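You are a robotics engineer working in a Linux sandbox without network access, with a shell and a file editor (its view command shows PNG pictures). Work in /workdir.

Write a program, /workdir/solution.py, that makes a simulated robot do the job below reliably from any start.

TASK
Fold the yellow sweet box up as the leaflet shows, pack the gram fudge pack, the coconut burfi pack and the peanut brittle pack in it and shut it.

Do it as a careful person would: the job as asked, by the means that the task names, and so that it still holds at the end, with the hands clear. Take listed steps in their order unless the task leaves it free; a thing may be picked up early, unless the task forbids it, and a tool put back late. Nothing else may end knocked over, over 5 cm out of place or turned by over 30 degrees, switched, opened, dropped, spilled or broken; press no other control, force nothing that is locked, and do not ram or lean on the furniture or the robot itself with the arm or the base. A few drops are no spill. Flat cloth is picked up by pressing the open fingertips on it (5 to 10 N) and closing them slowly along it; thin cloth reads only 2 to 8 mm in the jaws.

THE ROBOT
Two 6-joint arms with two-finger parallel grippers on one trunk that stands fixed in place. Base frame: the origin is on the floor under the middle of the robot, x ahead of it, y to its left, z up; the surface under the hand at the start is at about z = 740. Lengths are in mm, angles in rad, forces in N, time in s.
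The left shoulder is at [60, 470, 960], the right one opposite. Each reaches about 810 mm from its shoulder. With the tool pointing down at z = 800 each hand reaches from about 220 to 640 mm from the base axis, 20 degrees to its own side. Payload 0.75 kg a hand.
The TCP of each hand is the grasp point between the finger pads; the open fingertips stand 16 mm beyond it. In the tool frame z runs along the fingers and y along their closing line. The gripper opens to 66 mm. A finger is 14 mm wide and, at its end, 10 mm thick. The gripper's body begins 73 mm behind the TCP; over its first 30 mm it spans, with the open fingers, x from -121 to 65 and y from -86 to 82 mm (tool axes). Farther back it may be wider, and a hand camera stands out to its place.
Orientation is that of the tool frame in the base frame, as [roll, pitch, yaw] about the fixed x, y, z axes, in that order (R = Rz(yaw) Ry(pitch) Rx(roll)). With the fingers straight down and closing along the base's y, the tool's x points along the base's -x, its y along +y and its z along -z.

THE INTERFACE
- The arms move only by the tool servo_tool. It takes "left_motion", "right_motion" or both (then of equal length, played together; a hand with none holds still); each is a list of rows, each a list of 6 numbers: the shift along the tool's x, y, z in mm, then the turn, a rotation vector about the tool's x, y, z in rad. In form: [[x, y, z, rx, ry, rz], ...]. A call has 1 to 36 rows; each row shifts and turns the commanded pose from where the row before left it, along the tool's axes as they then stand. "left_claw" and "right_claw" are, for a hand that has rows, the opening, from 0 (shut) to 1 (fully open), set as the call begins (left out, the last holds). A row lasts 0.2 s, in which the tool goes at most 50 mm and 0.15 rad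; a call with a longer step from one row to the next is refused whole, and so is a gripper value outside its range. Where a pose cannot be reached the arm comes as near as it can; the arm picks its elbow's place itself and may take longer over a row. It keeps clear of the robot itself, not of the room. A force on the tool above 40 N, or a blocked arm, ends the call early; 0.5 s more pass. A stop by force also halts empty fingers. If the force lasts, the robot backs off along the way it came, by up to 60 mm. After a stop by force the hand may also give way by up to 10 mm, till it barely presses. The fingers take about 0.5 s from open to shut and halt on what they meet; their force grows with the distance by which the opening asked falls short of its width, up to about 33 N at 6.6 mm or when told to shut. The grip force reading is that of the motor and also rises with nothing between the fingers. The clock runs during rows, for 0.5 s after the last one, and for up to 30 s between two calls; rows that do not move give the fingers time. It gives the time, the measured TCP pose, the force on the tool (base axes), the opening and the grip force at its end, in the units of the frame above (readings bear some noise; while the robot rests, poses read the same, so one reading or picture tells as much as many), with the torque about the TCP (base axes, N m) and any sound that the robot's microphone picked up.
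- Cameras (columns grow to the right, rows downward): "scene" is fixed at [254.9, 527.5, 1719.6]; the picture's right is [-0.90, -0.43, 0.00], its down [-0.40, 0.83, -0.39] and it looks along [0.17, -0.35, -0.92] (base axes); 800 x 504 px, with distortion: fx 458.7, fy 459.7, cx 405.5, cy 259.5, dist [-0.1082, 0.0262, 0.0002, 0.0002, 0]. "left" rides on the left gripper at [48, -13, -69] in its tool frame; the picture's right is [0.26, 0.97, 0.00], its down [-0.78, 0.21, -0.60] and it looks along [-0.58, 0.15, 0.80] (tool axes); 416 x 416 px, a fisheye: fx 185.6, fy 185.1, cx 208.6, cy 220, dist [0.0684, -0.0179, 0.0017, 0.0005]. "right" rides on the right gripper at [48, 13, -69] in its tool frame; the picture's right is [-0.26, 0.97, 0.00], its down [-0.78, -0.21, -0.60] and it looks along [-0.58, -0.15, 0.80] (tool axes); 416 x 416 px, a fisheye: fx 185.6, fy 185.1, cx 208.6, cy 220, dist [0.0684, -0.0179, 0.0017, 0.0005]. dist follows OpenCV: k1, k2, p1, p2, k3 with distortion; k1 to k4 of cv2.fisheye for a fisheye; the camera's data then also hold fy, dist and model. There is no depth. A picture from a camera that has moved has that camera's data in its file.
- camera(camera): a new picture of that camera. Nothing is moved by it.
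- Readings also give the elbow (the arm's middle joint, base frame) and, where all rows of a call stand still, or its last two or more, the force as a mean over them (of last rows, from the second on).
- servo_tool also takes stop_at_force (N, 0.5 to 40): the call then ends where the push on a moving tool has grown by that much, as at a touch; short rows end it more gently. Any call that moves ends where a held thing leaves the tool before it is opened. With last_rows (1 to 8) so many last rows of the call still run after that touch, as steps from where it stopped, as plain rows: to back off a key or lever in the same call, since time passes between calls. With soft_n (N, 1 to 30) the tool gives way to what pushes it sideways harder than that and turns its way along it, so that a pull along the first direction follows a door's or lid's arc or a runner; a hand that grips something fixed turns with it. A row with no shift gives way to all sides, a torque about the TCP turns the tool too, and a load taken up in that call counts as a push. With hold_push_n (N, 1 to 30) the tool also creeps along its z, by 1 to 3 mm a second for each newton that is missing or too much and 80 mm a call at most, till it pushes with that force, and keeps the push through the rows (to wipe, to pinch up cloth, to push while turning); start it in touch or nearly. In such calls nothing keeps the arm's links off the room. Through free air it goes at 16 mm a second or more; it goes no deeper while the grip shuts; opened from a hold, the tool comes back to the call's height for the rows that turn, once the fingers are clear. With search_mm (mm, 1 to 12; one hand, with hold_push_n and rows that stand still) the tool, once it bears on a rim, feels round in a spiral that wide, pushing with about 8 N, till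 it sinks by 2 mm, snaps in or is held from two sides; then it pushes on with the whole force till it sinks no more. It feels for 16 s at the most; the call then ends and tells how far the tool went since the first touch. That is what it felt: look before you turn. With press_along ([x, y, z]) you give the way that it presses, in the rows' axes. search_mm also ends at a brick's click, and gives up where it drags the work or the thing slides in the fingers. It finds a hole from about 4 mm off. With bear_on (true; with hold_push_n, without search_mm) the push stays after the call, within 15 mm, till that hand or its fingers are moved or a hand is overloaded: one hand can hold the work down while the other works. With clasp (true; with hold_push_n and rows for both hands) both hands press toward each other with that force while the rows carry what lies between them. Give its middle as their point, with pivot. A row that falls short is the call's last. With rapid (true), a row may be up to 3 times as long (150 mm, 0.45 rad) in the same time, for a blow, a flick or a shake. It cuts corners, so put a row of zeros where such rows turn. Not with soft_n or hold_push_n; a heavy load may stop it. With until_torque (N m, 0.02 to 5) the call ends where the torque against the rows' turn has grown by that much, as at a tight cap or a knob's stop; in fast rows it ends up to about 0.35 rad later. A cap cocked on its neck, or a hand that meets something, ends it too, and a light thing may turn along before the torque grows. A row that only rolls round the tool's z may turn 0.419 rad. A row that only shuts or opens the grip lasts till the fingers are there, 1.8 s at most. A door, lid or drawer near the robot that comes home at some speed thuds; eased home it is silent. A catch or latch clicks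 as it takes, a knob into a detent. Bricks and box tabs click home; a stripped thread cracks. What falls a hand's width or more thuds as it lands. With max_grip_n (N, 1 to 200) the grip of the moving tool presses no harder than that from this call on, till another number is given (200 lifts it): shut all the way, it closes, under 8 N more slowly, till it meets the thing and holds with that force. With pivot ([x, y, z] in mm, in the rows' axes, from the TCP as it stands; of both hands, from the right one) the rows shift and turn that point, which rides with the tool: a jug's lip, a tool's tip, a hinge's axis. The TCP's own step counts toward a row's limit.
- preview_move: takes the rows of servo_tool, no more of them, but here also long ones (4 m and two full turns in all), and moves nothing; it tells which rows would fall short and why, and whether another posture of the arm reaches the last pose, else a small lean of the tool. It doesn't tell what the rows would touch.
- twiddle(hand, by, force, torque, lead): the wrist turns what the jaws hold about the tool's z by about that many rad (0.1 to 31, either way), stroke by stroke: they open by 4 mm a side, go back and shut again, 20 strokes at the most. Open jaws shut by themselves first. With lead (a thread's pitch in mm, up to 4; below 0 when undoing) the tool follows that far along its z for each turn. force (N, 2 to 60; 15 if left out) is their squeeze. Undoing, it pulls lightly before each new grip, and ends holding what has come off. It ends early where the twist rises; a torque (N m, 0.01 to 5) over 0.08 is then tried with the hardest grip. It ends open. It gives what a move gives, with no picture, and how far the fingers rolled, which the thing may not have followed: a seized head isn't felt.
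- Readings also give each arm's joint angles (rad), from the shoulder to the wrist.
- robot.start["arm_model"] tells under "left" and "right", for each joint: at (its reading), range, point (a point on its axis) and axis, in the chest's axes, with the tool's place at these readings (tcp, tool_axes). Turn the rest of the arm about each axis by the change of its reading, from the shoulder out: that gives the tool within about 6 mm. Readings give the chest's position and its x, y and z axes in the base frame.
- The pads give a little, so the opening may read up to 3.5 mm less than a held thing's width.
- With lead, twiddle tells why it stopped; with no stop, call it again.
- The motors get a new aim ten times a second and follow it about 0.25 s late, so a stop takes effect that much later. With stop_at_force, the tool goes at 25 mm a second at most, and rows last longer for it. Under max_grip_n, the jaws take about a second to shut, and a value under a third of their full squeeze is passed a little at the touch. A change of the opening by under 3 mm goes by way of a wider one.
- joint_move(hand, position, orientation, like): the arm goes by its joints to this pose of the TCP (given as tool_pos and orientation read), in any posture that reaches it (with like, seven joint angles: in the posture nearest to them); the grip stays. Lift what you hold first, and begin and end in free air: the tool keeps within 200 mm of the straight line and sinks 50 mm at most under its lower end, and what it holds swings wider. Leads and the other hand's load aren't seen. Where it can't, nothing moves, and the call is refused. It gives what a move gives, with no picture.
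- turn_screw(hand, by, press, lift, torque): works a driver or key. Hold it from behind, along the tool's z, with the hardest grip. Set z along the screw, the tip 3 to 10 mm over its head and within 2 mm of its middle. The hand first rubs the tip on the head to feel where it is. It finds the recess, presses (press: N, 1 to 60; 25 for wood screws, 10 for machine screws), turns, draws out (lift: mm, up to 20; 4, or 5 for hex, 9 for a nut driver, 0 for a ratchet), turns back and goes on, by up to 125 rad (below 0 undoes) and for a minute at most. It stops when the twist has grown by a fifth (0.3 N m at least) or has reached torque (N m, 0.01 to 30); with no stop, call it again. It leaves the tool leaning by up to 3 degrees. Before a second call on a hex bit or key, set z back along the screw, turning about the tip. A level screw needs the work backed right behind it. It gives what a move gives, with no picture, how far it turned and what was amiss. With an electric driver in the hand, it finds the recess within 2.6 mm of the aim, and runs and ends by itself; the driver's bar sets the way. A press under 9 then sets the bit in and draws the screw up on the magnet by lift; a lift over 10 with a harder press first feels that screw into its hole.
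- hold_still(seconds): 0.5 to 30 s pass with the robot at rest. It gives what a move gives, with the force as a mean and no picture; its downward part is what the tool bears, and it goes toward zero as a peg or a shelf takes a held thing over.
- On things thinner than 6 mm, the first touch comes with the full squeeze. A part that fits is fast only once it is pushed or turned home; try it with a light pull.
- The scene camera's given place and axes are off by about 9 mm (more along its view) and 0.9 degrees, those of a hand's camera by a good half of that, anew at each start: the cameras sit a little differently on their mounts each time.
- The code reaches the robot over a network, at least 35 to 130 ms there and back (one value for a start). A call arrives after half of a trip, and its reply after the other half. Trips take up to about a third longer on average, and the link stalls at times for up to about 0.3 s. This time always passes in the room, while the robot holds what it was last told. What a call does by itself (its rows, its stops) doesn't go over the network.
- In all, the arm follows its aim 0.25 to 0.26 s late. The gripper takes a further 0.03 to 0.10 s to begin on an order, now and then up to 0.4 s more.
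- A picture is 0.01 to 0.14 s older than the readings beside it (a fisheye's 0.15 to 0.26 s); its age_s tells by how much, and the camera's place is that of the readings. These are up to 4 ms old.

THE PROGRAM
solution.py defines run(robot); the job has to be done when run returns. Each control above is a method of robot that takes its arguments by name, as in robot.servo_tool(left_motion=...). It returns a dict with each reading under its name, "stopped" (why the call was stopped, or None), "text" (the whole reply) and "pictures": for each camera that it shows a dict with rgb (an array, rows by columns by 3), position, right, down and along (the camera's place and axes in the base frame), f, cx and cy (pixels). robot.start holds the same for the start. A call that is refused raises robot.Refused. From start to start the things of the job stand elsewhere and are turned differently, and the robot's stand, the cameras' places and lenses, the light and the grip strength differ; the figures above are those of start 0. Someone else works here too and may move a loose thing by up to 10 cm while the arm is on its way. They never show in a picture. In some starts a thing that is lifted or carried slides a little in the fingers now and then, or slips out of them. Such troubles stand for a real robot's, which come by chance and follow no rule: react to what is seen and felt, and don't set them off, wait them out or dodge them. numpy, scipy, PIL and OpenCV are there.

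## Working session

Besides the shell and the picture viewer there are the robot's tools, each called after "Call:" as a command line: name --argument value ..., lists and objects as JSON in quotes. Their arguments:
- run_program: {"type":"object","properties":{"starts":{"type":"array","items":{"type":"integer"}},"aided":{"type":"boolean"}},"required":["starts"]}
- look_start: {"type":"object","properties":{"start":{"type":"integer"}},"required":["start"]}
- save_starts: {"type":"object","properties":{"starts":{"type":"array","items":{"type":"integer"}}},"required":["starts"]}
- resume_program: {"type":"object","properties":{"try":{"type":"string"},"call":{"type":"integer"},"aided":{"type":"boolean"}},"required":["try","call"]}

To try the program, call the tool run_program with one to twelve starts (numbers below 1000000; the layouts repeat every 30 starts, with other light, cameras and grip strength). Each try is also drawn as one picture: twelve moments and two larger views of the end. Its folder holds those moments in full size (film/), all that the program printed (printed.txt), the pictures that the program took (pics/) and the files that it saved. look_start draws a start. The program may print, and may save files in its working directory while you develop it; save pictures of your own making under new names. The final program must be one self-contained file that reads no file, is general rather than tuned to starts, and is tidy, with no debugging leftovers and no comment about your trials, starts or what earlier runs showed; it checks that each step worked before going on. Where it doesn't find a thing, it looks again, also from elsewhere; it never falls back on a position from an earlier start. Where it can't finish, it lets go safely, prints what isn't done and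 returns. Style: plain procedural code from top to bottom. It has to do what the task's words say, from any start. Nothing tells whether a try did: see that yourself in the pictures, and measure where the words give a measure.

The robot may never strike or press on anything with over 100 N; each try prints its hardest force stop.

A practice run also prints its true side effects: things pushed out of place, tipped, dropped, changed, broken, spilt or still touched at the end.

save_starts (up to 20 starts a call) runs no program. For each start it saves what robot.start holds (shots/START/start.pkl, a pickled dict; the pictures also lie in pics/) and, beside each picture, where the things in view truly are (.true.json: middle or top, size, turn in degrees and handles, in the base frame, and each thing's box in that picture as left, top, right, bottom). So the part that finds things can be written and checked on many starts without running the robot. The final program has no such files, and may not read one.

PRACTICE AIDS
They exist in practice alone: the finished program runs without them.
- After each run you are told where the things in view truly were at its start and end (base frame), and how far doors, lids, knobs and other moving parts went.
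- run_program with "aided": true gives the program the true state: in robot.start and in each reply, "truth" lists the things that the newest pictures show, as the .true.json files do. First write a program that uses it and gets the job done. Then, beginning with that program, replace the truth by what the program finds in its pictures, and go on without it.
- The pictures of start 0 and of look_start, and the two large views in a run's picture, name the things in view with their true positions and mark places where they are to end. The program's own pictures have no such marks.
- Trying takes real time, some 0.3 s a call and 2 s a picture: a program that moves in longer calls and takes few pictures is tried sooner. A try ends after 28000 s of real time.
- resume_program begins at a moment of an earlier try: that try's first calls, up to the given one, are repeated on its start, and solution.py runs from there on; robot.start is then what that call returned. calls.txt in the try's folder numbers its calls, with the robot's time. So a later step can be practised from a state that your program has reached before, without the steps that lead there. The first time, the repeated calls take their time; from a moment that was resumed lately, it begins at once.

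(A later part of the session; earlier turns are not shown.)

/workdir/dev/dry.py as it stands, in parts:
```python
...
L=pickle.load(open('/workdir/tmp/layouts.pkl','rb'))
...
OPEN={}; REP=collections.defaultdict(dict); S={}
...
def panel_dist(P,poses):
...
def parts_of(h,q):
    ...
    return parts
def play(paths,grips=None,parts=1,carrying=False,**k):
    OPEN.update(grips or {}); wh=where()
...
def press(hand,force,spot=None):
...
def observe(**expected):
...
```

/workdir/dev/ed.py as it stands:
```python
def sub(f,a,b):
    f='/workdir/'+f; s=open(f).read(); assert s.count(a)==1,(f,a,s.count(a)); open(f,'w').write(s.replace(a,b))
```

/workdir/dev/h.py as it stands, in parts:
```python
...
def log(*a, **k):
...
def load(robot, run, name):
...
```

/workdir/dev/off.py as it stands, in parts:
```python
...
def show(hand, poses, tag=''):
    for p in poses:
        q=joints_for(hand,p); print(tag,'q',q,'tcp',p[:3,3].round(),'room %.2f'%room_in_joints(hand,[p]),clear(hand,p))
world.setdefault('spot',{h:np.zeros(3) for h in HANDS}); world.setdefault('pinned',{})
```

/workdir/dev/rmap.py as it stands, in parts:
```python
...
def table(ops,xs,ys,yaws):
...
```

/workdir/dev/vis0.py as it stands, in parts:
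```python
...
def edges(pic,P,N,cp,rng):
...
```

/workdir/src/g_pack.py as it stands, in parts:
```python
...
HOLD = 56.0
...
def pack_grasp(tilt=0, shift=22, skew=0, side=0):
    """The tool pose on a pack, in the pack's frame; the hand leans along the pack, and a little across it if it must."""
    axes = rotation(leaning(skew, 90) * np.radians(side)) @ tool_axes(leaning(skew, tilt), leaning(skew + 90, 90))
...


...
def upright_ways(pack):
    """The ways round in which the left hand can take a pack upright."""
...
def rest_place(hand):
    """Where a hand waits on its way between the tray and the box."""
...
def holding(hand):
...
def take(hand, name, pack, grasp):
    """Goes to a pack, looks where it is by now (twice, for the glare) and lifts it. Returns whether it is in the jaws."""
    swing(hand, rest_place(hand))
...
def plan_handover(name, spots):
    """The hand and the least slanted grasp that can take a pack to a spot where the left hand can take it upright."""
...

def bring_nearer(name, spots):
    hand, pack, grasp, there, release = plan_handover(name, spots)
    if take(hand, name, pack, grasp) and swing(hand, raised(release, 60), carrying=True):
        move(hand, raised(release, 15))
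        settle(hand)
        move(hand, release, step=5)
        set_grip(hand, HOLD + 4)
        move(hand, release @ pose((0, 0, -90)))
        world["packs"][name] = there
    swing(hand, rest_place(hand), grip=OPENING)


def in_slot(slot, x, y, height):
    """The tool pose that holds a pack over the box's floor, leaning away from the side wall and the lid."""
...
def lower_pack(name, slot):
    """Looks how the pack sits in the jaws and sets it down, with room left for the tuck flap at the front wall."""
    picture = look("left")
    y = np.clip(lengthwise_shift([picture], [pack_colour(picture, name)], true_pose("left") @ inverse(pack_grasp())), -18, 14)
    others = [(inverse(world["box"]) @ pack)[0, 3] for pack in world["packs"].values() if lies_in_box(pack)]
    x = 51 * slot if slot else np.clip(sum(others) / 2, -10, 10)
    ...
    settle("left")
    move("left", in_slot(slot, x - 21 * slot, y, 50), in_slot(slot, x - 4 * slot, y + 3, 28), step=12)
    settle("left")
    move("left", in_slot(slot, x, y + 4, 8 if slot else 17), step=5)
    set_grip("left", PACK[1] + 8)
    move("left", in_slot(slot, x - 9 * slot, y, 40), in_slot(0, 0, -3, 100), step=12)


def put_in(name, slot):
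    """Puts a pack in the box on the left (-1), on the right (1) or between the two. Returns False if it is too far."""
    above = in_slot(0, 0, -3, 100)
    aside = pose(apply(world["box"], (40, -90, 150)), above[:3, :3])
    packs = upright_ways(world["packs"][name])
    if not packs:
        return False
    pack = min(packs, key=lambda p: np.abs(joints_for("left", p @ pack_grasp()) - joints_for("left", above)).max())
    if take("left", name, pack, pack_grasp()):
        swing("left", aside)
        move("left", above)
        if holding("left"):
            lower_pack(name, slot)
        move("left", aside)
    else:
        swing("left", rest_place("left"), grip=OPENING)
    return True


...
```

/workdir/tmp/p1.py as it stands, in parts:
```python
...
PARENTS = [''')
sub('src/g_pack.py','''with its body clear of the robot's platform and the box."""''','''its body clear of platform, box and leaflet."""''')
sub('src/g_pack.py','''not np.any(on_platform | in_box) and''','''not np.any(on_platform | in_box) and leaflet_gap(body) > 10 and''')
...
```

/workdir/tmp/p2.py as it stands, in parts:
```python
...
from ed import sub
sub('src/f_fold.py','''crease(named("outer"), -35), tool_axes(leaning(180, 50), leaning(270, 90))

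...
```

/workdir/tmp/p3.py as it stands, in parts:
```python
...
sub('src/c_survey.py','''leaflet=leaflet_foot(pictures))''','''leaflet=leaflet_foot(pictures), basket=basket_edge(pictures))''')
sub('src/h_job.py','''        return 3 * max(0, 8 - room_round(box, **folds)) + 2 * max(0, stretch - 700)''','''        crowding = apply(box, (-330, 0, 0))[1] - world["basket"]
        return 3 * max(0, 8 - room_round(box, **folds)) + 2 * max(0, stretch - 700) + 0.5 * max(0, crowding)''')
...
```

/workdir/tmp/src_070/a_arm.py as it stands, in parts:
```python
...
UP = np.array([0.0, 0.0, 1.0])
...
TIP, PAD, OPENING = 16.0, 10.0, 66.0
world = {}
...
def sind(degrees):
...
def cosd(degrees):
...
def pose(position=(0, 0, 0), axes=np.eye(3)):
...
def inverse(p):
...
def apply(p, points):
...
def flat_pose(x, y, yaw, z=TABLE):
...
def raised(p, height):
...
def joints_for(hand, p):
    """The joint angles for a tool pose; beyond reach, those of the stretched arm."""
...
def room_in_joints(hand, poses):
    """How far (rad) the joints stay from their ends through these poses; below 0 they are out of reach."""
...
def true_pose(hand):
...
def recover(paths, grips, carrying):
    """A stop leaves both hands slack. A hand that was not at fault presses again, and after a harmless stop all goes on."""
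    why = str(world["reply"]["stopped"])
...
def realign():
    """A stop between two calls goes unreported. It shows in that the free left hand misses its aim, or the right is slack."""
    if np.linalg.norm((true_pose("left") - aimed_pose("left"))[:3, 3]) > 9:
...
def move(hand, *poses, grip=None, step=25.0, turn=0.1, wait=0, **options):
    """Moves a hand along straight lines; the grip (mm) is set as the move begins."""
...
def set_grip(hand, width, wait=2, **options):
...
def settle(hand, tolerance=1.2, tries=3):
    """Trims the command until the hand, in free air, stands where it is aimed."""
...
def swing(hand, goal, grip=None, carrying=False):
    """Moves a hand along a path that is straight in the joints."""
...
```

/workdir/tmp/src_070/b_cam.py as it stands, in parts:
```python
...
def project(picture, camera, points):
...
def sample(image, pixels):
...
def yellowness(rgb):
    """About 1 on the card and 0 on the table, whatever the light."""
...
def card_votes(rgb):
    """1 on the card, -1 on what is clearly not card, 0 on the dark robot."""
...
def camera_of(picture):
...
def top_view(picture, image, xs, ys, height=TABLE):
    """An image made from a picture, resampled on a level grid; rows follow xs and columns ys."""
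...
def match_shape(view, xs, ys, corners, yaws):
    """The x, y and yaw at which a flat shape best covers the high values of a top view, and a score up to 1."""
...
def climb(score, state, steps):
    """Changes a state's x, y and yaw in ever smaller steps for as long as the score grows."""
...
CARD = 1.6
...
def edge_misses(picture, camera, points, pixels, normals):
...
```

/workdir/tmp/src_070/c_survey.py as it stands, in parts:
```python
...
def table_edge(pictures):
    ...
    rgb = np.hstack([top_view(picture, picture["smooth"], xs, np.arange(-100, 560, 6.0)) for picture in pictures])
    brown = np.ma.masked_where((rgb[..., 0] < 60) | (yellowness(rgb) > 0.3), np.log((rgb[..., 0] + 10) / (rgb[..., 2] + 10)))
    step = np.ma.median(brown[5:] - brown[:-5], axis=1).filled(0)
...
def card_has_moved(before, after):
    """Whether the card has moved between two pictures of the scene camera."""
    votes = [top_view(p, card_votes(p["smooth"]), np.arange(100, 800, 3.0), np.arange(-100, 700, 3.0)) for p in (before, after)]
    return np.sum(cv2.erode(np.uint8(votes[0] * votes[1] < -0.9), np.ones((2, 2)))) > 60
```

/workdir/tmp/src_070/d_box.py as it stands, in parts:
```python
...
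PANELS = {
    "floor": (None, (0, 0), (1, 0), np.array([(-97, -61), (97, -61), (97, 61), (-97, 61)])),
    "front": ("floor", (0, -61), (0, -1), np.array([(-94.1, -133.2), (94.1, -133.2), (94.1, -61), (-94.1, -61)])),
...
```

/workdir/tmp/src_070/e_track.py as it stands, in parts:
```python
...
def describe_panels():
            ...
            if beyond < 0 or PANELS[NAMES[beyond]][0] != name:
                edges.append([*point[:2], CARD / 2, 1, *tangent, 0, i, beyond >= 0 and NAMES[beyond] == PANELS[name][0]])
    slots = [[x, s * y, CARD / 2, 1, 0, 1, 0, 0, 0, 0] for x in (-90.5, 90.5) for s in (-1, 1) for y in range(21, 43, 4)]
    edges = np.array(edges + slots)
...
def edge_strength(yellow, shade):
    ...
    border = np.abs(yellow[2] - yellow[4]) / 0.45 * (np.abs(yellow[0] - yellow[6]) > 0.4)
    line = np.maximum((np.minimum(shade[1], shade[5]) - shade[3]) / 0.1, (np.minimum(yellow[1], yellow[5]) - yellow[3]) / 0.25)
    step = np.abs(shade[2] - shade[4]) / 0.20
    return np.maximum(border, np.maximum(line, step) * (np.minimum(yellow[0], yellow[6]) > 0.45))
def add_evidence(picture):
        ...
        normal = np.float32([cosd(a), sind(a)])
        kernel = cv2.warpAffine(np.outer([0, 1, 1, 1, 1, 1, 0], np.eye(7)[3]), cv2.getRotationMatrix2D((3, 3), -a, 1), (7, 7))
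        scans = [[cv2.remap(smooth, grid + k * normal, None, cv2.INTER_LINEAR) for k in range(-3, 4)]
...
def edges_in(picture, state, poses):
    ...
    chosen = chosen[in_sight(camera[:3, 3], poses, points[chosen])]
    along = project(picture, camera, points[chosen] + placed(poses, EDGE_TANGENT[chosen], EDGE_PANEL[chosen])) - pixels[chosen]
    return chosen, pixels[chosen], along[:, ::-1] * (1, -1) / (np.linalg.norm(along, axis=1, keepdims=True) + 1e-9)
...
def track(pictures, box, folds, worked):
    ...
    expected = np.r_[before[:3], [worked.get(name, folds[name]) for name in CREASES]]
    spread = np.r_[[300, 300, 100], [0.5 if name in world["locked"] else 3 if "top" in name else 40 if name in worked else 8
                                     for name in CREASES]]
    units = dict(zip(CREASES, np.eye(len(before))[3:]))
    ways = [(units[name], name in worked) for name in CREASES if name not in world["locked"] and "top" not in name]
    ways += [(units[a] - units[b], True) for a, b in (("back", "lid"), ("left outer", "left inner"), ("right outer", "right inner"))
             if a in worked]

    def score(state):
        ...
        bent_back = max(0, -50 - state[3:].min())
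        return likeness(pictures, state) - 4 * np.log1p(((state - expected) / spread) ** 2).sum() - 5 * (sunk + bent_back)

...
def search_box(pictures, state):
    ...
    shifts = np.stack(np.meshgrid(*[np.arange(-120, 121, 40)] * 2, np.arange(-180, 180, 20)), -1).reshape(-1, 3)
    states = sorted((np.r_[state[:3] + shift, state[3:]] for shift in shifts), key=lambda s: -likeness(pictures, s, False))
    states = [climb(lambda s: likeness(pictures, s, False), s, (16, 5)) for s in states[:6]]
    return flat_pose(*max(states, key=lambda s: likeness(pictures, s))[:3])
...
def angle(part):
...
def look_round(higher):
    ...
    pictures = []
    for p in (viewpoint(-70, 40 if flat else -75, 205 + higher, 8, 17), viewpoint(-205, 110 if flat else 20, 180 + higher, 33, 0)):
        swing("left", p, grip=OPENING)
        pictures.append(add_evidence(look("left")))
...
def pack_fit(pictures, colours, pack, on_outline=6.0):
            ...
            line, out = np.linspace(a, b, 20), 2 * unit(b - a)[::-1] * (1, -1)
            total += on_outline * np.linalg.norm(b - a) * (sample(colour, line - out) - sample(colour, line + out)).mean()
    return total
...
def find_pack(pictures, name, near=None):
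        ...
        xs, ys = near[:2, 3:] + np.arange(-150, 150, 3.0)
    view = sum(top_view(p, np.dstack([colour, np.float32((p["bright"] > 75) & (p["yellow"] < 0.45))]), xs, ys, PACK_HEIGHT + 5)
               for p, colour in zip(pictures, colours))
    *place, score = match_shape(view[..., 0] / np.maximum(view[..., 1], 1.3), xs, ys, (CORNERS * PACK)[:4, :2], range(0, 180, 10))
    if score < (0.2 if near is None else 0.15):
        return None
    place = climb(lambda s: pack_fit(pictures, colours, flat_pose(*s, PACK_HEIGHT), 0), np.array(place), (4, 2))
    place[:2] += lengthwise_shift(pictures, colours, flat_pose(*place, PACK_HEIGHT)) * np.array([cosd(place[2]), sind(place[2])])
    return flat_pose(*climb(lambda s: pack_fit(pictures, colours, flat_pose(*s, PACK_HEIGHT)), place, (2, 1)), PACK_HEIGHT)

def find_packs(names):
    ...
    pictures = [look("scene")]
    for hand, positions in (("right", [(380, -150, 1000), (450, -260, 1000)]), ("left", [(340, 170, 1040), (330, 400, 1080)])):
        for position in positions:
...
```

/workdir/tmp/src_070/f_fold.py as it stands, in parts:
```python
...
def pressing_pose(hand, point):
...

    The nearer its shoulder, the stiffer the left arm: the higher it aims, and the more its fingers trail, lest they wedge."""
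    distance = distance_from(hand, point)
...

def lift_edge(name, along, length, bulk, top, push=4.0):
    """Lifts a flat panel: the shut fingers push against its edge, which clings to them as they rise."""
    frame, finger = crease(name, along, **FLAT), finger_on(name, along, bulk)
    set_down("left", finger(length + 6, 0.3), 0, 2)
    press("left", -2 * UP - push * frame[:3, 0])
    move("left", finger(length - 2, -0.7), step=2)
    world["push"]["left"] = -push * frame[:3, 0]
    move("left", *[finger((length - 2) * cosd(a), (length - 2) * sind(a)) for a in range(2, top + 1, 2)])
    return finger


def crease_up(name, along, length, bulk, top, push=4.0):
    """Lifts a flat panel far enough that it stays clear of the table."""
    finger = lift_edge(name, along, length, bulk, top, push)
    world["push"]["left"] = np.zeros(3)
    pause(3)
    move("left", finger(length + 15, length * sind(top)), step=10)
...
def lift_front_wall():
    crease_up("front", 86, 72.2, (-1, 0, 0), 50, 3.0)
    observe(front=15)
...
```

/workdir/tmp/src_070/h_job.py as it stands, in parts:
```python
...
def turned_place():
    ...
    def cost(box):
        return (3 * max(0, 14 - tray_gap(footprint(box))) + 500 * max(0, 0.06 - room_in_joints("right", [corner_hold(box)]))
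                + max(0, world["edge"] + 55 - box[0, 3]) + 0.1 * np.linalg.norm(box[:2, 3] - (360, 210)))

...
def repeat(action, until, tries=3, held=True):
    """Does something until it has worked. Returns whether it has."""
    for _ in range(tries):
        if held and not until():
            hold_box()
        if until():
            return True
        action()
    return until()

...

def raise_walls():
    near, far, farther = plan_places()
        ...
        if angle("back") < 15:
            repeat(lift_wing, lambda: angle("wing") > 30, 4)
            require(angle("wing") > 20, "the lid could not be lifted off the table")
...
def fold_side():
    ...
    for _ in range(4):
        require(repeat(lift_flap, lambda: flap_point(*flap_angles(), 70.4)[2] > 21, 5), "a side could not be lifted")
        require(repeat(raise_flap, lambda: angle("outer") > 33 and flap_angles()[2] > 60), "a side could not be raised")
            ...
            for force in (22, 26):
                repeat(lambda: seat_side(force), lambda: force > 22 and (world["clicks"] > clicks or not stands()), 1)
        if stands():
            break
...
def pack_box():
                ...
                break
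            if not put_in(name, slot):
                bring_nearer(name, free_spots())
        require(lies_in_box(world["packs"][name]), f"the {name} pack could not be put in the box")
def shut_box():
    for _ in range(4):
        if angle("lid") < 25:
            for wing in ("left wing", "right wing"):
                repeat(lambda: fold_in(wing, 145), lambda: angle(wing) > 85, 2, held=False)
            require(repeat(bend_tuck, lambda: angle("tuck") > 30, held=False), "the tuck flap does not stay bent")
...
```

```bash
cd /workdir; grep -E "put_in|take|lower_pack|bring" tmp/d0.txt | cut -c1-250; sed -n 70,110p dev/dry.py; nproc
```

```text
l pack_box>put_in rail/front
l pack_box>put_in>set_grip rail/front
    f=G[name]
    def g(*a,**k):
        r=f(*a,**k); after(r,*a); return r
    G[name]=g
def put(r,name,slot):
    if r: S['packs'][name]=world['box']@flat_pose(50*slot,0,90,10)
def brought(r,name,spot): S['packs'][name]=world['packs'][name]; S['seq'].append('b(%.0f %.0f)'%tuple(world['packs'][name][:2,3]))
wrap_fn('put_in',put); wrap_fn('bring_nearer',brought)
nop=lambda *a,**k:0
G.update(realign=nop,lengthwise_shift=nop,pack_colour=nop,play=play,observe=observe,survey=survey,settle=nop,press=press,pause=nop,look=nop,add_evidence=nop,holding=lambda h:True,true_pose=aimed_pose,true_joints=lambda h:world['aim'][h],gap=lambda h:2,find_pack=find_pack)
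for s in (map(int,sys.argv[1].split(',')) if len(sys.argv)>1 and sys.argv[1]!='all' else L):
    l=L[s]; world.clear(); world.update(mount=w0['mount'],shoulder=l['shoulder'],offset={h:np.zeros(6) for h in HANDS},trim={h:np.zeros(6) for h in HANDS},push={h:np.zeros(3) for h in HANDS},spot={h:np.zeros(3) for h in HANDS},aim=dict(l['q']),pinned={},clicks=0)
    S.update(s=s,rows=0,obs=0,seq=[],packs={n:flat_pose(*p,PACK_HEIGHT) for n,p in l['packs'].items()}); OPEN.update(left=66,right=66)
    try:
        fold_box(); pack_box(); shut_box(); clear_hands(); res='ok'
    except Trouble as e:
        res='TROUBLE %s %s'%(e,[f.name+':'+str(f.lineno) for f in traceback.extract_tb(e.__traceback__) if f.name not in SKIP])
    print(s,res,'rows',S['rows'],'obs',S['obs'],*[x.replace('slide_toward','s').replace('carry_box','c') for x in S['seq'] if '(' in x or sys.argv[2:]==['v']],flush=True)
for k,v in REP.items(): print(*k,'min',min(v.values()),'n',len(v),[s for s in v if v[s]==min(v.values())][:4])
2
```

```bash
cd /workdir; cat > dev/sw.py <<'E'
import sys,pickle,glob,numpy as np
t=open('/workdir/dev/dry.py').read()
exec(t[:t.index('def play(')])
w,tr,n,dev=pickle.load(open('/workdir/runs/070_start40/ck_33.pkl','rb')); world.update(w); OPEN.update(left=42,right=66)
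poses=panel_poses(world['box'],[world['fold'][n] for n in CREASES])
def clear(a,b):
    qa,qb=joints_for('left',a),joints_for('left',b); best=(999,)
    for t in np.linspace(0,1,21):
        for n,P in parts_of('left',qa+(qb-qa)*t).items(): best=min(best,(round(panel_dist(P,poses)[0]),n,panel_dist(P,poses)[1],round(t,2)))
    return best
above=in_slot(0,0,-3,100); aside=pose(apply(world['box'],(40,-90,150)),above[:3,:3])
seen=set()
for s,l in [(-1,{'packs':{'g':(511,90,166),'h':(448,11,174),'i':(319,60,123),'j':(318,43,64),'k':(385,309-100,20)}})]+list(L.items()):
  for name,p in l['packs'].items():
    packs=upright_ways(flat_pose(*p,PACK_HEIGHT))
    if not packs: continue
    pack=min(packs,key=lambda p: np.abs(joints_for("left", p @ pack_grasp()) - joints_for("left", above)).max())
    a=raised(pack@pack_grasp(),60); via=pose(apply(world['box'],(110,-170,190)),above[:3,:3])
    print(s,np.round(p),'roll %.0f'%np.degrees(joints_for('left',a)[5]-joints_for('left',above)[5]),clear(a,aside),'| new',clear(a,via),clear(via,aside),'room %.2f'%room_in_joints('left',[via]))
E
timeout 500 python3 dev/sw.py | sed -E "s/'//g; s/  */ /g" | cut -c1-170 | awk 'NR<=5 || NR%3==0'
```

```text
-1 [511 90 166] roll -27 (39, rail, right wing, np.float64(0.45)) | new (79, rail, right wing, np.float64(0.15)) (61, finger, front, np.float64(1.0)) room 0.99
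-1 [448 11 174] roll -9 (59, finger, front, np.float64(0.75)) | new (129, finger, right outer, np.float64(0.75)) (61, finger, front, np.float64(1.0)) room 0.99
-1 [319 60 123] roll 126 (59, finger, front, np.float64(0.85)) | new (135, finger, front, np.float64(0.95)) (61, finger, front, np.float64(1.0)) room 0.99
-1 [318 43 64] roll 71 (60, finger, front, np.float64(0.9)) | new (136, finger, front, np.float64(0.95)) (61, finger, front, np.float64(1.0)) room 0.99
-1 [385 209 20] roll 8 (25, finger, front, np.float64(0.1)) | new (27, finger, front, np.float64(0.0)) (61, finger, front, np.float64(1.0)) room 0.99
1 [ 346. 28. -136.] roll 49 (60, finger, front, np.float64(0.85)) | new (135, finger, front, np.float64(0.95)) (61, finger, front, np.float64(1.0)) room 0.99
12 [321. -63. 94.] roll 282 (60, finger, front, np.float64(0.9)) | new (136, finger, front, np.float64(1.0)) (61, finger, front, np.float64(1.0)) room 0.99
21 [ 403. -14. -102.] roll 256 (60, finger, front, np.float64(0.9)) | new (122, d405, right wing, np.float64(0.05)) (61, finger, front, np.float64(1.0)) room 0.99
```

```bash
cd /workdir; python3 - <<'E'
exec(open('dev/ed.py').read())
sub('src/g_pack.py','''def bring_nearer(name, spots):
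    hand, pack, grasp, there, release = plan_handover(name, spots)
    if take(hand, name, pack, grasp) and swing(hand, raised(release, 60), carrying=True):
        move(hand, raised(release, 15))
        settle(hand)
        move(hand, release, step=5)
        set_grip(hand, HOLD + 4)
        move(hand, release @ pose((0, 0, -90)))
        world["packs"][name] = there
    swing(hand, rest_place(hand), grip=OPENING)
''','''def lay_down(hand, name, there, release):
    if swing(hand, raised(release, 60), carrying=True):
        move(hand, raised(release, 15))
        settle(hand)
        move(hand, release, step=5)
        set_grip(hand, HOLD + 4)
        move(hand, release @ pose((0, 0, -90)))
        world["packs"][name] = there


def bring_nearer(name, spots):
    hand, pack, grasp, there, release = plan_handover(name, spots)
    if take(hand, name, pack, grasp):
        lay_down(hand, name, there, release)
    swing(hand, rest_place(hand), grip=OPENING)
''')
sub('src/g_pack.py','''    """Looks how the pack sits in the jaws and sets it down, with room left for the tuck flap at the front wall."""
''','''    """Looks how the pack sits in the jaws and sets it down, with room left for the tuck flap at the front wall.

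    If it meets something on its way into the box, it stays in the jaws."""
''')
sub('src/g_pack.py','''    move("left", in_slot(slot, x - 21 * slot, y, 50), in_slot(slot, x - 4 * slot, y + 3, 28), step=12)
    settle("left")
    move("left", in_slot(slot, x, y + 4, 8 if slot else 17), step=5)
    set_grip("left", PACK[1] + 8)
    move("left", in_slot(slot, x - 9 * slot, y, 40), in_slot(0, 0, -3, 100), step=12)
''','''    move("left", in_slot(slot, x - 21 * slot, y, 50), in_slot(slot, x - 4 * slot, y + 3, 28), step=12)
    if true_pose("left")[2, 3] > in_slot(0, 0, 0, 50)[2, 3]:
        move("left", in_slot(0, 0, -3, 100), step=12)
        return False
    settle("left")
    move("left", in_slot(slot, x, y + 4, 8 if slot else 17), step=5)
    set_grip("left", PACK[1] + 8)
    move("left", in_slot(slot, x - 9 * slot, y, 40), in_slot(0, 0, -3, 100), step=12)
    return True
''')
sub('src/g_pack.py','''    If it meets something on its way into the box, it stays in the jaws."""''','''    Returns False, with the pack still in the jaws, if it meets something on its way into the box."""''')
sub('src/g_pack.py','''    aside = pose(apply(world["box"], (40, -90, 150)), above[:3, :3])
    packs = upright_ways(world["packs"][name])
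    if not packs:
        return False
    pack = min(packs, key=lambda p: np.abs(joints_for("left", p @ pack_grasp()) - joints_for("left", above)).max())
    if take("left", name, pack, pack_grasp()):
        swing("left", aside)
        move("left", above)
        if holding("left"):
            lower_pack(name, slot)
        move("left", aside)
    else:
        swing("left", rest_place("left"), grip=OPENING)
    return True
''','''    clear, aside = (pose(apply(world["box"], spot), above[:3, :3]) for spot in ((160, -150, 170), (30, -100, 150)))
    packs = upright_ways(world["packs"][name])
    if not packs:
        return False
    pack = min(packs, key=lambda p: np.abs(joints_for("left", p @ pack_grasp()) - joints_for("left", above)).max())
    if not take("left", name, pack, pack_grasp()):
        swing("left", rest_place("left"), grip=OPENING)
        return True
    swing("left", clear)
    move("left", aside, above)
    blocked = holding("left") and not lower_pack(name, slot)
    move("left", aside)
    if blocked:
        move("left", clear)
        lay_down("left", name, pack, pack @ pack_grasp())
        swing("left", rest_place("left"), grip=OPENING)
        observe()
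    return True
''')
sub('src/f_fold.py','''def lift_edge(name, along, length, bulk, top, push=4.0):
    """Lifts a flat panel: the shut fingers push against its edge, which clings to them as they rise."""
    frame, finger = crease(name, along, **FLAT), finger_on(name, along, bulk)
    set_down("left", finger(length + 6, 0.3), 0, 2)
    press("left", -2 * UP - push * frame[:3, 0])
    move("left", finger(length - 2, -0.7), step=2)
    world["push"]["left"] = -push * frame[:3, 0]
    move("left", *[finger((length - 2) * cosd(a), (length - 2) * sind(a)) for a in range(2, top + 1, 2)])
    return finger


def crease_up(name, along, length, bulk, top, push=4.0):
    """Lifts a flat panel far enough that it stays clear of the table."""
    finger = lift_edge(name, along, length, bulk, top, push)
    world["push"]["left"] = np.zeros(3)
''','''def crease_up(name, along, length, bulk, top, push=4.0, tilts=(-5, 0, -8)):
    """Lifts a flat panel so far that it stays clear of the table.

    The shut fingers push against its edge, which clings to them as they rise. Each try tilts them differently."""
    frame, finger = crease(name, along, **FLAT), finger_on(name, along, bulk)
    tilt = tilts[world["try"] % len(tilts)]
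    set_down("left", finger(length + 6, 0.3, tilt), 0, 2)
    press("left", -2 * UP - push * frame[:3, 0])
    move("left", finger(length - 2, -0.7, tilt), step=2)
    world["push"]["left"] = -push * frame[:3, 0]
    move("left", *[finger((length - 2) * cosd(a), (length - 2) * sind(a), tilt * (1 - a / top))
                   for a in range(2, top + 1, 2)])
    world["push"]["left"] = np.zeros(3)
''')
sub('src/f_fold.py','crease_up("front", 86, 72.2, (-1, 0, 0), 50, 3.0)','crease_up("front", 86, 72.2, (-1, 0, 0), 50, 3.0, (0,))')
sub('src/h_job.py','''    for _ in range(tries):
        if held and not until():
            hold_box()
        if until():
            return True
        action()
''','''    for count in range(tries):
        if held and not until():
            hold_box()
        if until():
            return True
        world["try"] = count
        action()
''')
sub('src/h_job.py','repeat(lift_wing, lambda: angle("wing") > 30, 4)','repeat(lift_wing, lambda: angle("wing") > 30, 8)')
sub('src/h_job.py','70.4)[2] > 21, 5)','70.4)[2] > 21, 8)')
sub('src/h_job.py','''def raise_walls():''','''def fetch_box():
    """Carries the box back to where it is packed and shut, if it has been pushed far from there."""
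    if not is_at(HOME, (45, 45, 16)):
        turn_box(HOME, 0)


def raise_walls():''')
sub('src/h_job.py','''                break
            if not put_in(name, slot):''','''                break
            fetch_box()
            if not put_in(name, slot):''')
sub('src/h_job.py','''        if angle("lid") < 25:
''','''        if angle("lid") < 25:
            fetch_box()
''')
E
grep -n "lift_edge" src/*.py dev/h.py dev/dry.py; cat b; cat sl
```

```text
#!/bin/bash
cd /workdir; cat src/[a-y]_*.py dev/h.py "$@" > solution.py; python3 -c "import ast;ast.parse(open('/workdir/solution.py').read())"
#!/bin/bash
# sl RUNDIR : sequence of ops with counts, stops
grep -E "^[0-9]|STOP|END|TROUBLE|Error" /workdir/runs/$1/log.txt | awk '{ if ($1=="STOP") printf "[STOP%s] ", $2; else if ($1=="END") print $0; else printf "%s ", $4 }' | sed -E 's/slide_toward/sl/g; s/overfold_/of_/g; s/_wall//g; s/hold_box/h/g; s/fold_in/fi/g; s/lift_flap/LF/g; s/raise_flap/RF/g; s/crease_top/CT/g; s/roll_side/ROLL/g; s/seat_side/seat/g; s/nudge_/n_/g; s/carry_box/carry/g' | cut -c1-${2:-700}
```

```bash
cd /workdir; cat src/b_cam.py; awk 'length>120 {print FILENAME":"FNR": "length}' src/*.py | tr '\n' ' '; python3 - <<'E'
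import ast,glob,re
src=''.join(open(f).read() for f in sorted(glob.glob('/workdir/src/[a-y]_*.py')))
t=ast.parse(src)
names=[n.name for n in t.body if isinstance(n,(ast.FunctionDef,ast.ClassDef))]+[x.id for n in t.body if isinstance(n,ast.Assign) for tg in n.targets for x in ast.walk(tg) if isinstance(x,ast.Name)]
print('\nunused',[n for n in names if len(re.findall(r'\b'+n+r'\b',src))<2])
E
```

```text
# ---------------------------------------------------------------- cameras

def given_camera(picture):
    axes = np.column_stack([picture["right"], picture["down"], picture["along"]])
    return pose(picture["position"], Rotation.from_matrix(axes).as_matrix())


def project(picture, camera, points):
    q = (np.asarray(points, float) - camera[:3, 3]) @ camera[:3, :3]
    k = picture["dist"]
    if picture["model"] == "fisheye":
        radius = np.hypot(q[..., 0], q[..., 1]) + 1e-9
        t = np.minimum(np.arctan2(radius, q[..., 2]), 1.7)
        scale = t * (1 + t ** 2 * (k[0] + t ** 2 * (k[1] + t ** 2 * (k[2] + t ** 2 * k[3])))) / radius
        x, y = q[..., 0] * scale, q[..., 1] * scale
    else:
        depth = np.maximum(q[..., 2], 1e-3)
        a, b = q[..., 0] / depth, q[..., 1] / depth
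        r2 = np.minimum(a * a + b * b, 3.0)
        scale = 1 + r2 * (k[0] + r2 * (k[1] + r2 * k[4]))
        x = a * scale + 2 * k[2] * a * b + k[3] * (r2 + 2 * a * a)
        y = b * scale + k[2] * (r2 + 2 * b * b) + 2 * k[3] * a * b
    return np.stack([picture["f"] * x + picture["cx"], picture["fy"] * y + picture["cy"]], -1)


def sample(image, pixels):
    return map_coordinates(image, [pixels[..., 1], pixels[..., 0]], order=1)


def yellowness(rgb):
    """About 1 on the card and 0 on the table, whatever the light."""
    red, green, blue = np.moveaxis(rgb, -1, 0)
    return np.clip(7 * (2 * green - red - blue) / (red + green + blue + 20), 0, 1) * (green < 1.12 * red)


def card_votes(rgb):
    """1 on the card, -1 on what is clearly not card, 0 on the dark robot."""
    return np.where(yellowness(rgb) > 0.45, 1, np.where(rgb.max(-1) > 80, -1, 0)).astype(np.float32)


def prepare(picture, name):
    """Adds to a picture what the searches need, and the arms' readings at that moment."""
    rgb = cv2.GaussianBlur(picture["rgb"].astype(np.float32), (0, 0), 0.7)
    return dict(picture, name=name, smooth=rgb, bright=rgb.max(-1), yellow=yellowness(rgb),
                joints={h: read_joints(h) for h in HANDS})


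def look(name):
    if name in HANDS:
        pause(0.5)
    return prepare(world["robot"].camera(camera=name)["pictures"][name], name)


def camera_of(picture):
    name = picture["name"]
    if name == "scene":
        return world["mount"][name]
    return forward(name, picture["joints"][name] + world["offset"][name]) @ world["mount"][name]


def nudged(p, change):
    return pose(p[:3, 3] + change[:3], rotation(change[3:6]) @ p[:3, :3])


def image_normals(picture, camera, points, tangents, outward):
    """The pixels of edge points and the edges' outward normals in the picture."""
    pixels = project(picture, camera, points)
    along = project(picture, camera, points + 0.5 * tangents) - pixels
    normals = np.stack([along[:, 1], -along[:, 0]], -1) / (np.linalg.norm(along, axis=1, keepdims=True) + 1e-9)
    sign = ((project(picture, camera, points + 0.5 * outward) - pixels) * normals).sum(1)
    return pixels, normals * np.where(sign < 0, -1, 1)[:, None]


def peaks(response, places):
    """The place and height of each row's maximum, and whether it is a true peak."""
    k = np.clip(response.argmax(1), 1, response.shape[1] - 2)
    a, b, c = (response[np.arange(len(k)), k + d] for d in (-1, 0, 1))
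    shift = np.clip(0.5 * (a - c) / (a - 2 * b + c - 1e-9), -1, 1) * (places[1] - places[0])
    return places[k] + shift, b, (b >= a) & (b >= c) & (a > 0) & (c > 0)


def top_view(picture, image, xs, ys, height=TABLE):
    """An image made from a picture, resampled on a level grid; rows follow xs and columns ys."""
    grid = np.stack(np.meshgrid(xs, ys, [height], indexing="ij"), -1)[:, :, 0]
    pixels = project(picture, camera_of(picture), grid).astype(np.float32)
    return cv2.remap(image, pixels[..., 0], pixels[..., 1], cv2.INTER_LINEAR)


def match_shape(view, xs, ys, corners, yaws):
    """The x, y and yaw at which a flat shape best covers the high values of a top view, and a score up to 1."""
    cell = xs[1] - xs[0]
    half, best = int(np.linalg.norm(corners, axis=1).max() / cell) + 5, (0, 0, 0, -1)
    for yaw in yaws:
        turned = corners @ rot_z(np.radians(yaw))[:2, :2].T / cell + half
        shape = cv2.fillPoly(np.zeros((2 * half + 1, 2 * half + 1), np.float32),
                             [np.round(turned[:, ::-1]).astype(np.int32)], 1)
        template = 2 * shape - cv2.dilate(shape, np.ones((9, 9)))
        scores = cv2.matchTemplate(np.pad(view, half), template, cv2.TM_CCORR) / shape.sum()
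        row, column = np.unravel_index(scores.argmax(), scores.shape)
        best = max(best, (xs[row], ys[column], yaw, scores.max()), key=lambda b: b[3])
    return best


def climb(score, state, steps):
    """Changes a state's x, y and yaw in ever smaller steps for as long as the score grows."""
    best = score(state)
    for size in steps:
        moves = [sign * size * axis for axis in np.eye(len(state))[:3] * [[1], [1], [0.5]] for sign in (1, -1)]
        for _ in range(15):
            value, k = max((score(state + move), k) for k, move in enumerate(moves))
            if value <= best:
                break
            best, state = value, state + moves[k]
    return state


# ---------------------------------------------------------------- calibration

CARD = 1.6
HALF_OUTLINE = np.array([
    (10, -133.2), (94, -133.2), (94, -131.7), (128, -129.5), (151.2, -114.5), (151.2, -66), (151.5, -62.2),
    (169.5, -62.2), (169.5, -59), (245.7, -56), (245.7, -44), (247.6, -43), (247.6, -20), (245.7, -19),
    (245.7, 19), (247.6, 20), (247.6, 43), (245.7, 44), (245.7, 56), (169.5, 59), (169.5, 62.2), (151.5, 62.2),
    (151.2, 66), (151.2, 115), (128, 130), (98, 132), (98, 137), (110, 141.5), (126.5, 153.5), (151.9, 185),
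    (151.9, 226), (87.5, 249), (87.5, 254), (83.7, 254), (83.7, 300), (79.5, 310.5), (73.5, 316.5), (63, 321.2),
    (0, 321.2)])
OUTLINE = np.vstack([HALF_OUTLINE, HALF_OUTLINE[-2::-1] * [-1, 1]])


def edge_samples(corners, spacing=6.0):
    """Points, tangents and outward normals along a counterclockwise chain of corners."""
    points, tangents = [], []
    for a, b in zip(corners[:-1], corners[1:]):
        length = np.linalg.norm(b - a)
        count = max(1, int((length - 3) / spacing)) if length > 7 else 0
        for i in range(count):
            tangents.append(np.r_[(b - a) / length, 0])
            points.append(np.r_[a, 0] + tangents[-1] * (1.5 + (length - 3) * (i + 0.5) / count))
    points, tangents = np.reshape(points, (-1, 3)), np.reshape(tangents, (-1, 3))
    return points, tangents, np.cross(tangents, UP)


def outline_edges(picture, camera, box, reach):
    """Finds the flat blank's outline within reach (pixels) of where it is expected."""
    points, tangents, outward = edge_samples(OUTLINE)
    points = points + UP * CARD
    pixels, normals = image_normals(picture, camera, apply(box, points), tangents @ box[:3, :3].T,
                                    outward @ box[:3, :3].T)
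    places = np.arange(-reach - 2, reach + 2.01, 0.5)
    scan = pixels[:, None] + normals[:, None] * places[:, None]
    yellow, bright = sample(picture["yellow"], scan), sample(picture["bright"], scan)
    alike = np.minimum(bright[:, :-4], bright[:, 4:]) > 0.5 * np.maximum(bright[:, :-4], bright[:, 4:])
    fall = (yellow[:, :-4] - yellow[:, 4:]) * alike
    shift, height, good = peaks(fall, places[2:-2])
    good &= height > 0.25
    return points[good], (pixels + normals * shift[:, None])[good], normals[good]


def edge_misses(picture, camera, points, pixels, normals):
    return ((project(picture, camera, points) - pixels) * normals).sum(1)


def camera_on_blank(picture, box, reaches):
    """The camera pose that best lays the blank's outline on the picture, and the edges found."""
    guess, change = camera_of(picture), np.zeros(6)
    scale = np.array([20, 20, 20, 0.07, 0.07, 0.07])
    for reach in reaches:
        points, pixels, normals = outline_edges(picture, nudged(guess, change * scale), box, reach)

        def misses(x):
            return np.r_[edge_misses(picture, nudged(guess, x * scale), apply(box, points), pixels, normals), x]

        change = least_squares(misses, change, loss="cauchy", f_scale=max(0.5, reach / 4)).x
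    return (points, pixels, normals), np.abs(misses(change)[:-6])


def finger_edges(hand, opening):
    """Points, tangents and outward directions on the outline of the two fingertips."""
    points, tangents, outward = [], [], []
    for side in (-1, 1):
        far = side * SIDE[hand] > 0
        front, back = np.array([8.56, side * opening / 2, TIP]), np.array([-1.76, side * opening / 2, TIP])
        inside = np.array([3, side * (opening / 2 + 2), 0])
        lines = [(front, unit(back - front), np.linspace(2, 8, 6)),
                 (back, np.array([-0.099 if far else -0.211, 0, -1]), np.linspace(2, 18, 10)),
                 (front, np.array([0.244 if far else 0.218, side * 0.35, -1]), np.linspace(2, 18, 10))]
        for origin, direction, places in lines:
            for t in places:
                points.append(origin + direction * t)
                tangents.append(direction)
                outward.append(unit(points[-1] - inside))
    return np.array(points), np.array(tangents), np.array(outward)


def find_fingers(picture, mount):
    """Finds the open fingertips in a hand's picture; they show how its camera sits."""
    points, tangents, outward = finger_edges(picture["name"], OPENING)
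    normals = image_normals(picture, mount, points, tangents, outward)[1]
    red = picture["smooth"][..., 0]
    shifts = np.stack(np.meshgrid(*[np.arange(-13, 13.1)] * 3), -1).reshape(-1, 3)
    pixels = project(picture, mount, points - shifts[:, None])
    contrast = np.log((sample(red, pixels + 2 * normals) + 25) / (sample(red, pixels - 2 * normals) + 25))
    shift = shifts[np.clip(contrast, -0.5, 0.5).mean(1).argmax()]
    for reach in (4, 2, 2):
        pixels, places = project(picture, mount, points - shift), np.arange(-reach - 1, reach + 1.01, 0.25)
        scan = sample(red, pixels[:, None] + normals[:, None] * places[:, None])
        rise = scan[:, 8:] - scan[:, :-8]
        weight = np.maximum(rise - 0.5 * rise.max(1, keepdims=True), 0) + 1e-9
        pixels = pixels + normals * ((weight * places[4:-4]).sum(1) / weight.sum(1))[:, None]
        good = rise.max(1) > 12
        shift = least_squares(lambda x: np.r_[edge_misses(picture, mount, points - x, pixels, normals) * good, x / 20],
                              shift, loss="cauchy", f_scale=0.5).x
    return shift, (points[good], pixels[good], normals[good])


def find_blank(pictures):
    """Searches the whole table for the flat blank. Returns x, y, yaw and a score up to 1."""
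    xs, ys = np.arange(0, 900, 4.0), np.arange(-250, 800, 4.0)
    votes = sum(top_view(picture, card_votes(picture["smooth"]), xs, ys) for picture in pictures)
    return match_shape(np.clip(votes, -1, 1), xs, ys, OUTLINE, range(-180, 180, 3))


def calibrate(pictures, fingers):
    """Fits the joints' offsets, the cameras' mounts and the blank's place to pictures of the flat blank.

    Returns the camera's name for each picture that fits well."""
    place, mounts = np.array(world["place"]), world["given"]
    scale = np.r_[[20, 20, 5], [0.035] * 12, ([5] * 3 + [0.007] * 3) * 2, [8] * 3 + [0.012] * 3]

    def adopt(x):
        x = x * scale
        world["place"] = place + x[:3]
        world["offset"] = {"left": x[3:9], "right": x[9:15]}
        world["mount"] = {name: nudged(mounts[name], x[i:i + 6])
                          for name, i in (("left", 15), ("right", 21), ("scene", 27))}
        return flat_pose(*world["place"])

    def misses(x):
        box = adopt(x)
        parts = [edge_misses(p, camera_of(p), apply(box, e[0]), e[1], e[2]) for p, e in views]
        parts += [edge_misses(p, world["mount"][p["name"]], *e) for p, e in fingers]
        return np.concatenate(parts + [x])

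    views = []
    for picture in pictures:
        edges, miss = camera_on_blank(picture, flat_pose(*place), (24, 16, 10, 6, 4, 2.5))
        if np.sum(miss < 0.7) > max(35, 0.6 * len(miss)):
            views.append((picture, edges))
    x = least_squares(misses, np.zeros(len(scale)), loss="soft_l1", max_nfev=25).x
    for reach in (4, 2):
        box = adopt(x)
        views = [(p, outline_edges(p, camera_of(p), box, reach)) for p in pictures]
        x = least_squares(misses, x, loss="cauchy", f_scale=0.6, max_nfev=15).x
    box = adopt(x)
    return [p["name"] for p, e in views if np.sum(np.abs(edge_misses(p, camera_of(p), apply(box, e[0]), *e[1:])) < 1) > 35]
src/a_arm.py:278: 124 src/a_arm.py:298: 126 src/b_cam.py:257: 123 src/c_survey.py:68: 125 src/c_survey.py:136: 128 src/e_track.py:18: 121 src/e_track.py:19: 121 src/e_track.py:51: 127 src/e_track.py:65: 126 src/e_track.py:82: 127 src/e_track.py:136: 124 src/e_track.py:140: 132 src/e_track.py:146: 122 src/e_track.py:179: 123 src/e_track.py:217: 131 src/e_track.py:277: 122 src/e_track.py:293: 127 src/e_track.py:295: 130 src/e_track.py:299: 129 src/e_track.py:300: 123 src/e_track.py:306: 127 src/f_fold.py:27: 126 src/g_pack.py:12: 121 src/g_pack.py:45: 122 src/g_pack.py:109: 126 src/h_job.py:51: 124 src/h_job.py:195: 121 
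unused ['run']
```

```bash
cd /workdir; python3 - <<'E'
exec(open('dev/ed.py').read())
A,B,C,E_,F,G,H=['src/'+n+'.py' for n in 'a_arm b_cam c_survey e_track f_fold g_pack h_job'.split()]
sub(A,'''"""A stop leaves both hands slack. A hand that was not at fault presses again, and after a harmless stop all goes on."""''','''"""A stop leaves both hands slack. One that was not at fault presses again; after a harmless stop all goes on."""''')
sub(A,'''"""A stop between two calls goes unreported. It shows in that the free left hand misses its aim, or the right is slack."""''','''"""A stop between two calls goes unreported: the free left hand then misses its aim, or the right is slack."""''')
sub(B,'''    return [p["name"] for p, e in views if np.sum(np.abs(edge_misses(p, camera_of(p), apply(box, e[0]), *e[1:])) < 1) > 35]''','''    return [p["name"] for p, (points, *found) in views
            if np.sum(np.abs(edge_misses(p, camera_of(p), apply(box, points), *found)) < 1) > 35]''')
sub(C,'''    brown = np.ma.masked_where((rgb[..., 0] < 60) | (yellowness(rgb) > 0.3), np.log((rgb[..., 0] + 10) / (rgb[..., 2] + 10)))''','''    red, blue = rgb[..., 0], rgb[..., 2]
    brown = np.ma.masked_where((red < 60) | (yellowness(rgb) > 0.3), np.log((red + 10) / (blue + 10)))''')
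sub(C,'''    votes = [top_view(p, card_votes(p["smooth"]), np.arange(100, 800, 3.0), np.arange(-100, 700, 3.0)) for p in (before, after)]''','''    xs, ys = np.arange(100, 800, 3.0), np.arange(-100, 700, 3.0)
    votes = [top_view(p, card_votes(p["smooth"]), xs, ys) for p in (before, after)]''')
sub(E_,'''                edges.append([*point[:2], CARD / 2, 1, *tangent, 0, i, beyond >= 0 and NAMES[beyond] == PANELS[name][0]])
    slots = [[x, s * y, CARD / 2, 1, 0, 1, 0, 0, 0, 0] for x in (-90.5, 90.5) for s in (-1, 1) for y in range(21, 43, 4)]''','''                is_crease = beyond >= 0 and NAMES[beyond] == PANELS[name][0]
                edges.append([*point[:2], CARD / 2, 1, *tangent, 0, i, is_crease])
    slots = [[x, s * y, CARD / 2, 1, 0, 1, 0, 0, 0, 0] for x, s, y in product((-90.5, 90.5), (-1, 1), range(21, 43, 4))]''')
sub(E_,'''    line = np.maximum((np.minimum(shade[1], shade[5]) - shade[3]) / 0.1, (np.minimum(yellow[1], yellow[5]) - yellow[3]) / 0.25)''','''    line = np.maximum((np.minimum(shade[1], shade[5]) - shade[3]) / 0.1,
                      (np.minimum(yellow[1], yellow[5]) - yellow[3]) / 0.25)''')
sub(E_,'''        kernel = cv2.warpAffine(np.outer([0, 1, 1, 1, 1, 1, 0], np.eye(7)[3]), cv2.getRotationMatrix2D((3, 3), -a, 1), (7, 7))''','''        stroke = np.outer([0, 1, 1, 1, 1, 1, 0], np.eye(7)[3])
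        kernel = cv2.warpAffine(stroke, cv2.getRotationMatrix2D((3, 3), -a, 1), (7, 7))''')
sub(E_,'''    along = project(picture, camera, points[chosen] + placed(poses, EDGE_TANGENT[chosen], EDGE_PANEL[chosen])) - pixels[chosen]''','''    tangents = placed(poses, EDGE_TANGENT[chosen], EDGE_PANEL[chosen])
    along = project(picture, camera, points[chosen] + tangents) - pixels[chosen]''')
sub(E_,'''    spread = np.r_[[300, 300, 100], [0.5 if name in world["locked"] else 3 if "top" in name else 40 if name in worked else 8
                                     for name in CREASES]]''','''    freedom = [0.5 if n in world["locked"] else 3 if "top" in n else 40 if n in worked else 8 for n in CREASES]
    spread = np.r_[300, 300, 100, freedom]''')
sub(E_,'''    ways += [(units[a] - units[b], True) for a, b in (("back", "lid"), ("left outer", "left inner"), ("right outer", "right inner"))
             if a in worked]''','''    pairs = (("back", "lid"), ("left outer", "left inner"), ("right outer", "right inner"))
    ways += [(units[a] - units[b], True) for a, b in pairs if a in worked]''')
sub(E_,'''        return likeness(pictures, state) - 4 * np.log1p(((state - expected) / spread) ** 2).sum() - 5 * (sunk + bent_back)''','''        surprise = np.log1p(((state - expected) / spread) ** 2).sum()
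        return likeness(pictures, state) - 4 * surprise - 5 * (sunk + bent_back)''')
sub(E_,'''    states = sorted((np.r_[state[:3] + shift, state[3:]] for shift in shifts), key=lambda s: -likeness(pictures, s, False))
''','''    states = [np.r_[state[:3] + shift, state[3:]] for shift in shifts]
    states.sort(key=lambda s: -likeness(pictures, s, False))
''')
sub(E_,'''    for p in (viewpoint(-70, 40 if flat else -75, 205 + higher, 8, 17), viewpoint(-205, 110 if flat else 20, 180 + higher, 33, 0)):''','''    for p in (viewpoint(-70, 40 if flat else -75, 205 + higher, 8, 17),
              viewpoint(-205, 110 if flat else 20, 180 + higher, 33, 0)):''')
sub(E_,'''            total += on_outline * np.linalg.norm(b - a) * (sample(colour, line - out) - sample(colour, line + out)).mean()''','''            fall = sample(colour, line - out) - sample(colour, line + out)
            total += on_outline * np.linalg.norm(b - a) * fall.mean()''')
sub(E_,'''    view = sum(top_view(p, np.dstack([colour, np.float32((p["bright"] > 75) & (p["yellow"] < 0.45))]), xs, ys, PACK_HEIGHT + 5)
               for p, colour in zip(pictures, colours))
    *place, score = match_shape(view[..., 0] / np.maximum(view[..., 1], 1.3), xs, ys, (CORNERS * PACK)[:4, :2], range(0, 180, 10))
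''','''    unhidden = [np.float32((p["bright"] > 75) & (p["yellow"] < 0.45)) for p in pictures]
    coloured, seen = (sum(top_view(p, image, xs, ys, PACK_HEIGHT + 5) for p, image in zip(pictures, images))
                      for images in (colours, unhidden))
    *place, score = match_shape(coloured / np.maximum(seen, 1.3), xs, ys, (CORNERS * PACK)[:4, :2], range(0, 180, 10))
''')
sub(E_,'''    place[:2] += lengthwise_shift(pictures, colours, flat_pose(*place, PACK_HEIGHT)) * np.array([cosd(place[2]), sind(place[2])])
    return flat_pose(*climb(lambda s: pack_fit(pictures, colours, flat_pose(*s, PACK_HEIGHT)), place, (2, 1)), PACK_HEIGHT)''','''    rough = flat_pose(*place, PACK_HEIGHT)
    place[:2] += lengthwise_shift(pictures, colours, rough) * rough[:2, 0]
    place = climb(lambda s: pack_fit(pictures, colours, flat_pose(*s, PACK_HEIGHT)), place, (2, 1))
    return flat_pose(*place, PACK_HEIGHT)''')
sub(E_,'''    for hand, positions in (("right", [(380, -150, 1000), (450, -260, 1000)]), ("left", [(340, 170, 1040), (330, 400, 1080)])):''','''    lookouts = {"right": [(380, -150, 1000), (450, -260, 1000)], "left": [(340, 170, 1040), (330, 400, 1080)]}
    for hand, positions in lookouts.items():''')
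sub(F,'''    The nearer its shoulder, the stiffer the left arm: the higher it aims, and the more its fingers trail, lest they wedge."""''','''    The nearer its shoulder, the stiffer the left arm: it then aims higher and trails its fingers, lest they wedge."""''')
sub(G,'''"""The tool pose on a pack, in the pack's frame; the hand leans along the pack, and a little across it if it must."""''','''"""The tool pose on a pack, in the pack's frame; the hand leans along the pack, and a little across if it must."""''')
sub(G,'''"""Goes to a pack, looks where it is by now (twice, for the glare) and lifts it. Returns whether it is in the jaws."""''','''"""Goes to a pack, looks where it is by now (twice, for the glare) and lifts it. Returns whether it is held."""''')
sub(G,'''    y = np.clip(lengthwise_shift([picture], [pack_colour(picture, name)], true_pose("left") @ inverse(pack_grasp())), -18, 14)''','''    held = true_pose("left") @ inverse(pack_grasp())
    y = np.clip(lengthwise_shift([picture], [pack_colour(picture, name)], held), -18, 14)''')
sub(H,'''        return (3 * max(0, 14 - tray_gap(footprint(box))) + 500 * max(0, 0.06 - room_in_joints("right", [corner_hold(box)]))
                + max(0, world["edge"] + 55 - box[0, 3]) + 0.1 * np.linalg.norm(box[:2, 3] - (360, 210)))''','''        stretch = 0.06 - room_in_joints("right", [corner_hold(box)])
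        return (3 * max(0, 14 - tray_gap(footprint(box))) + 500 * max(0, stretch)
                + max(0, world["edge"] + 55 - box[0, 3]) + 0.1 * np.linalg.norm(box[:2, 3] - (360, 210)))''')
sub(H,'''                repeat(lambda: seat_side(force), lambda: force > 22 and (world["clicks"] > clicks or not stands()), 1)
''','''                repeat(lambda: seat_side(force), lambda: force > 22 and (world["clicks"] > clicks or not stands()), 1)
''')
E
awk 'length>120 {print FILENAME":"FNR": "$0}' src/*.py
```

```text
src/h_job.py:196:     """Folds the near side: its ears in, its outer wall up, its inner wall over and down into the slots, and its wing."""
```

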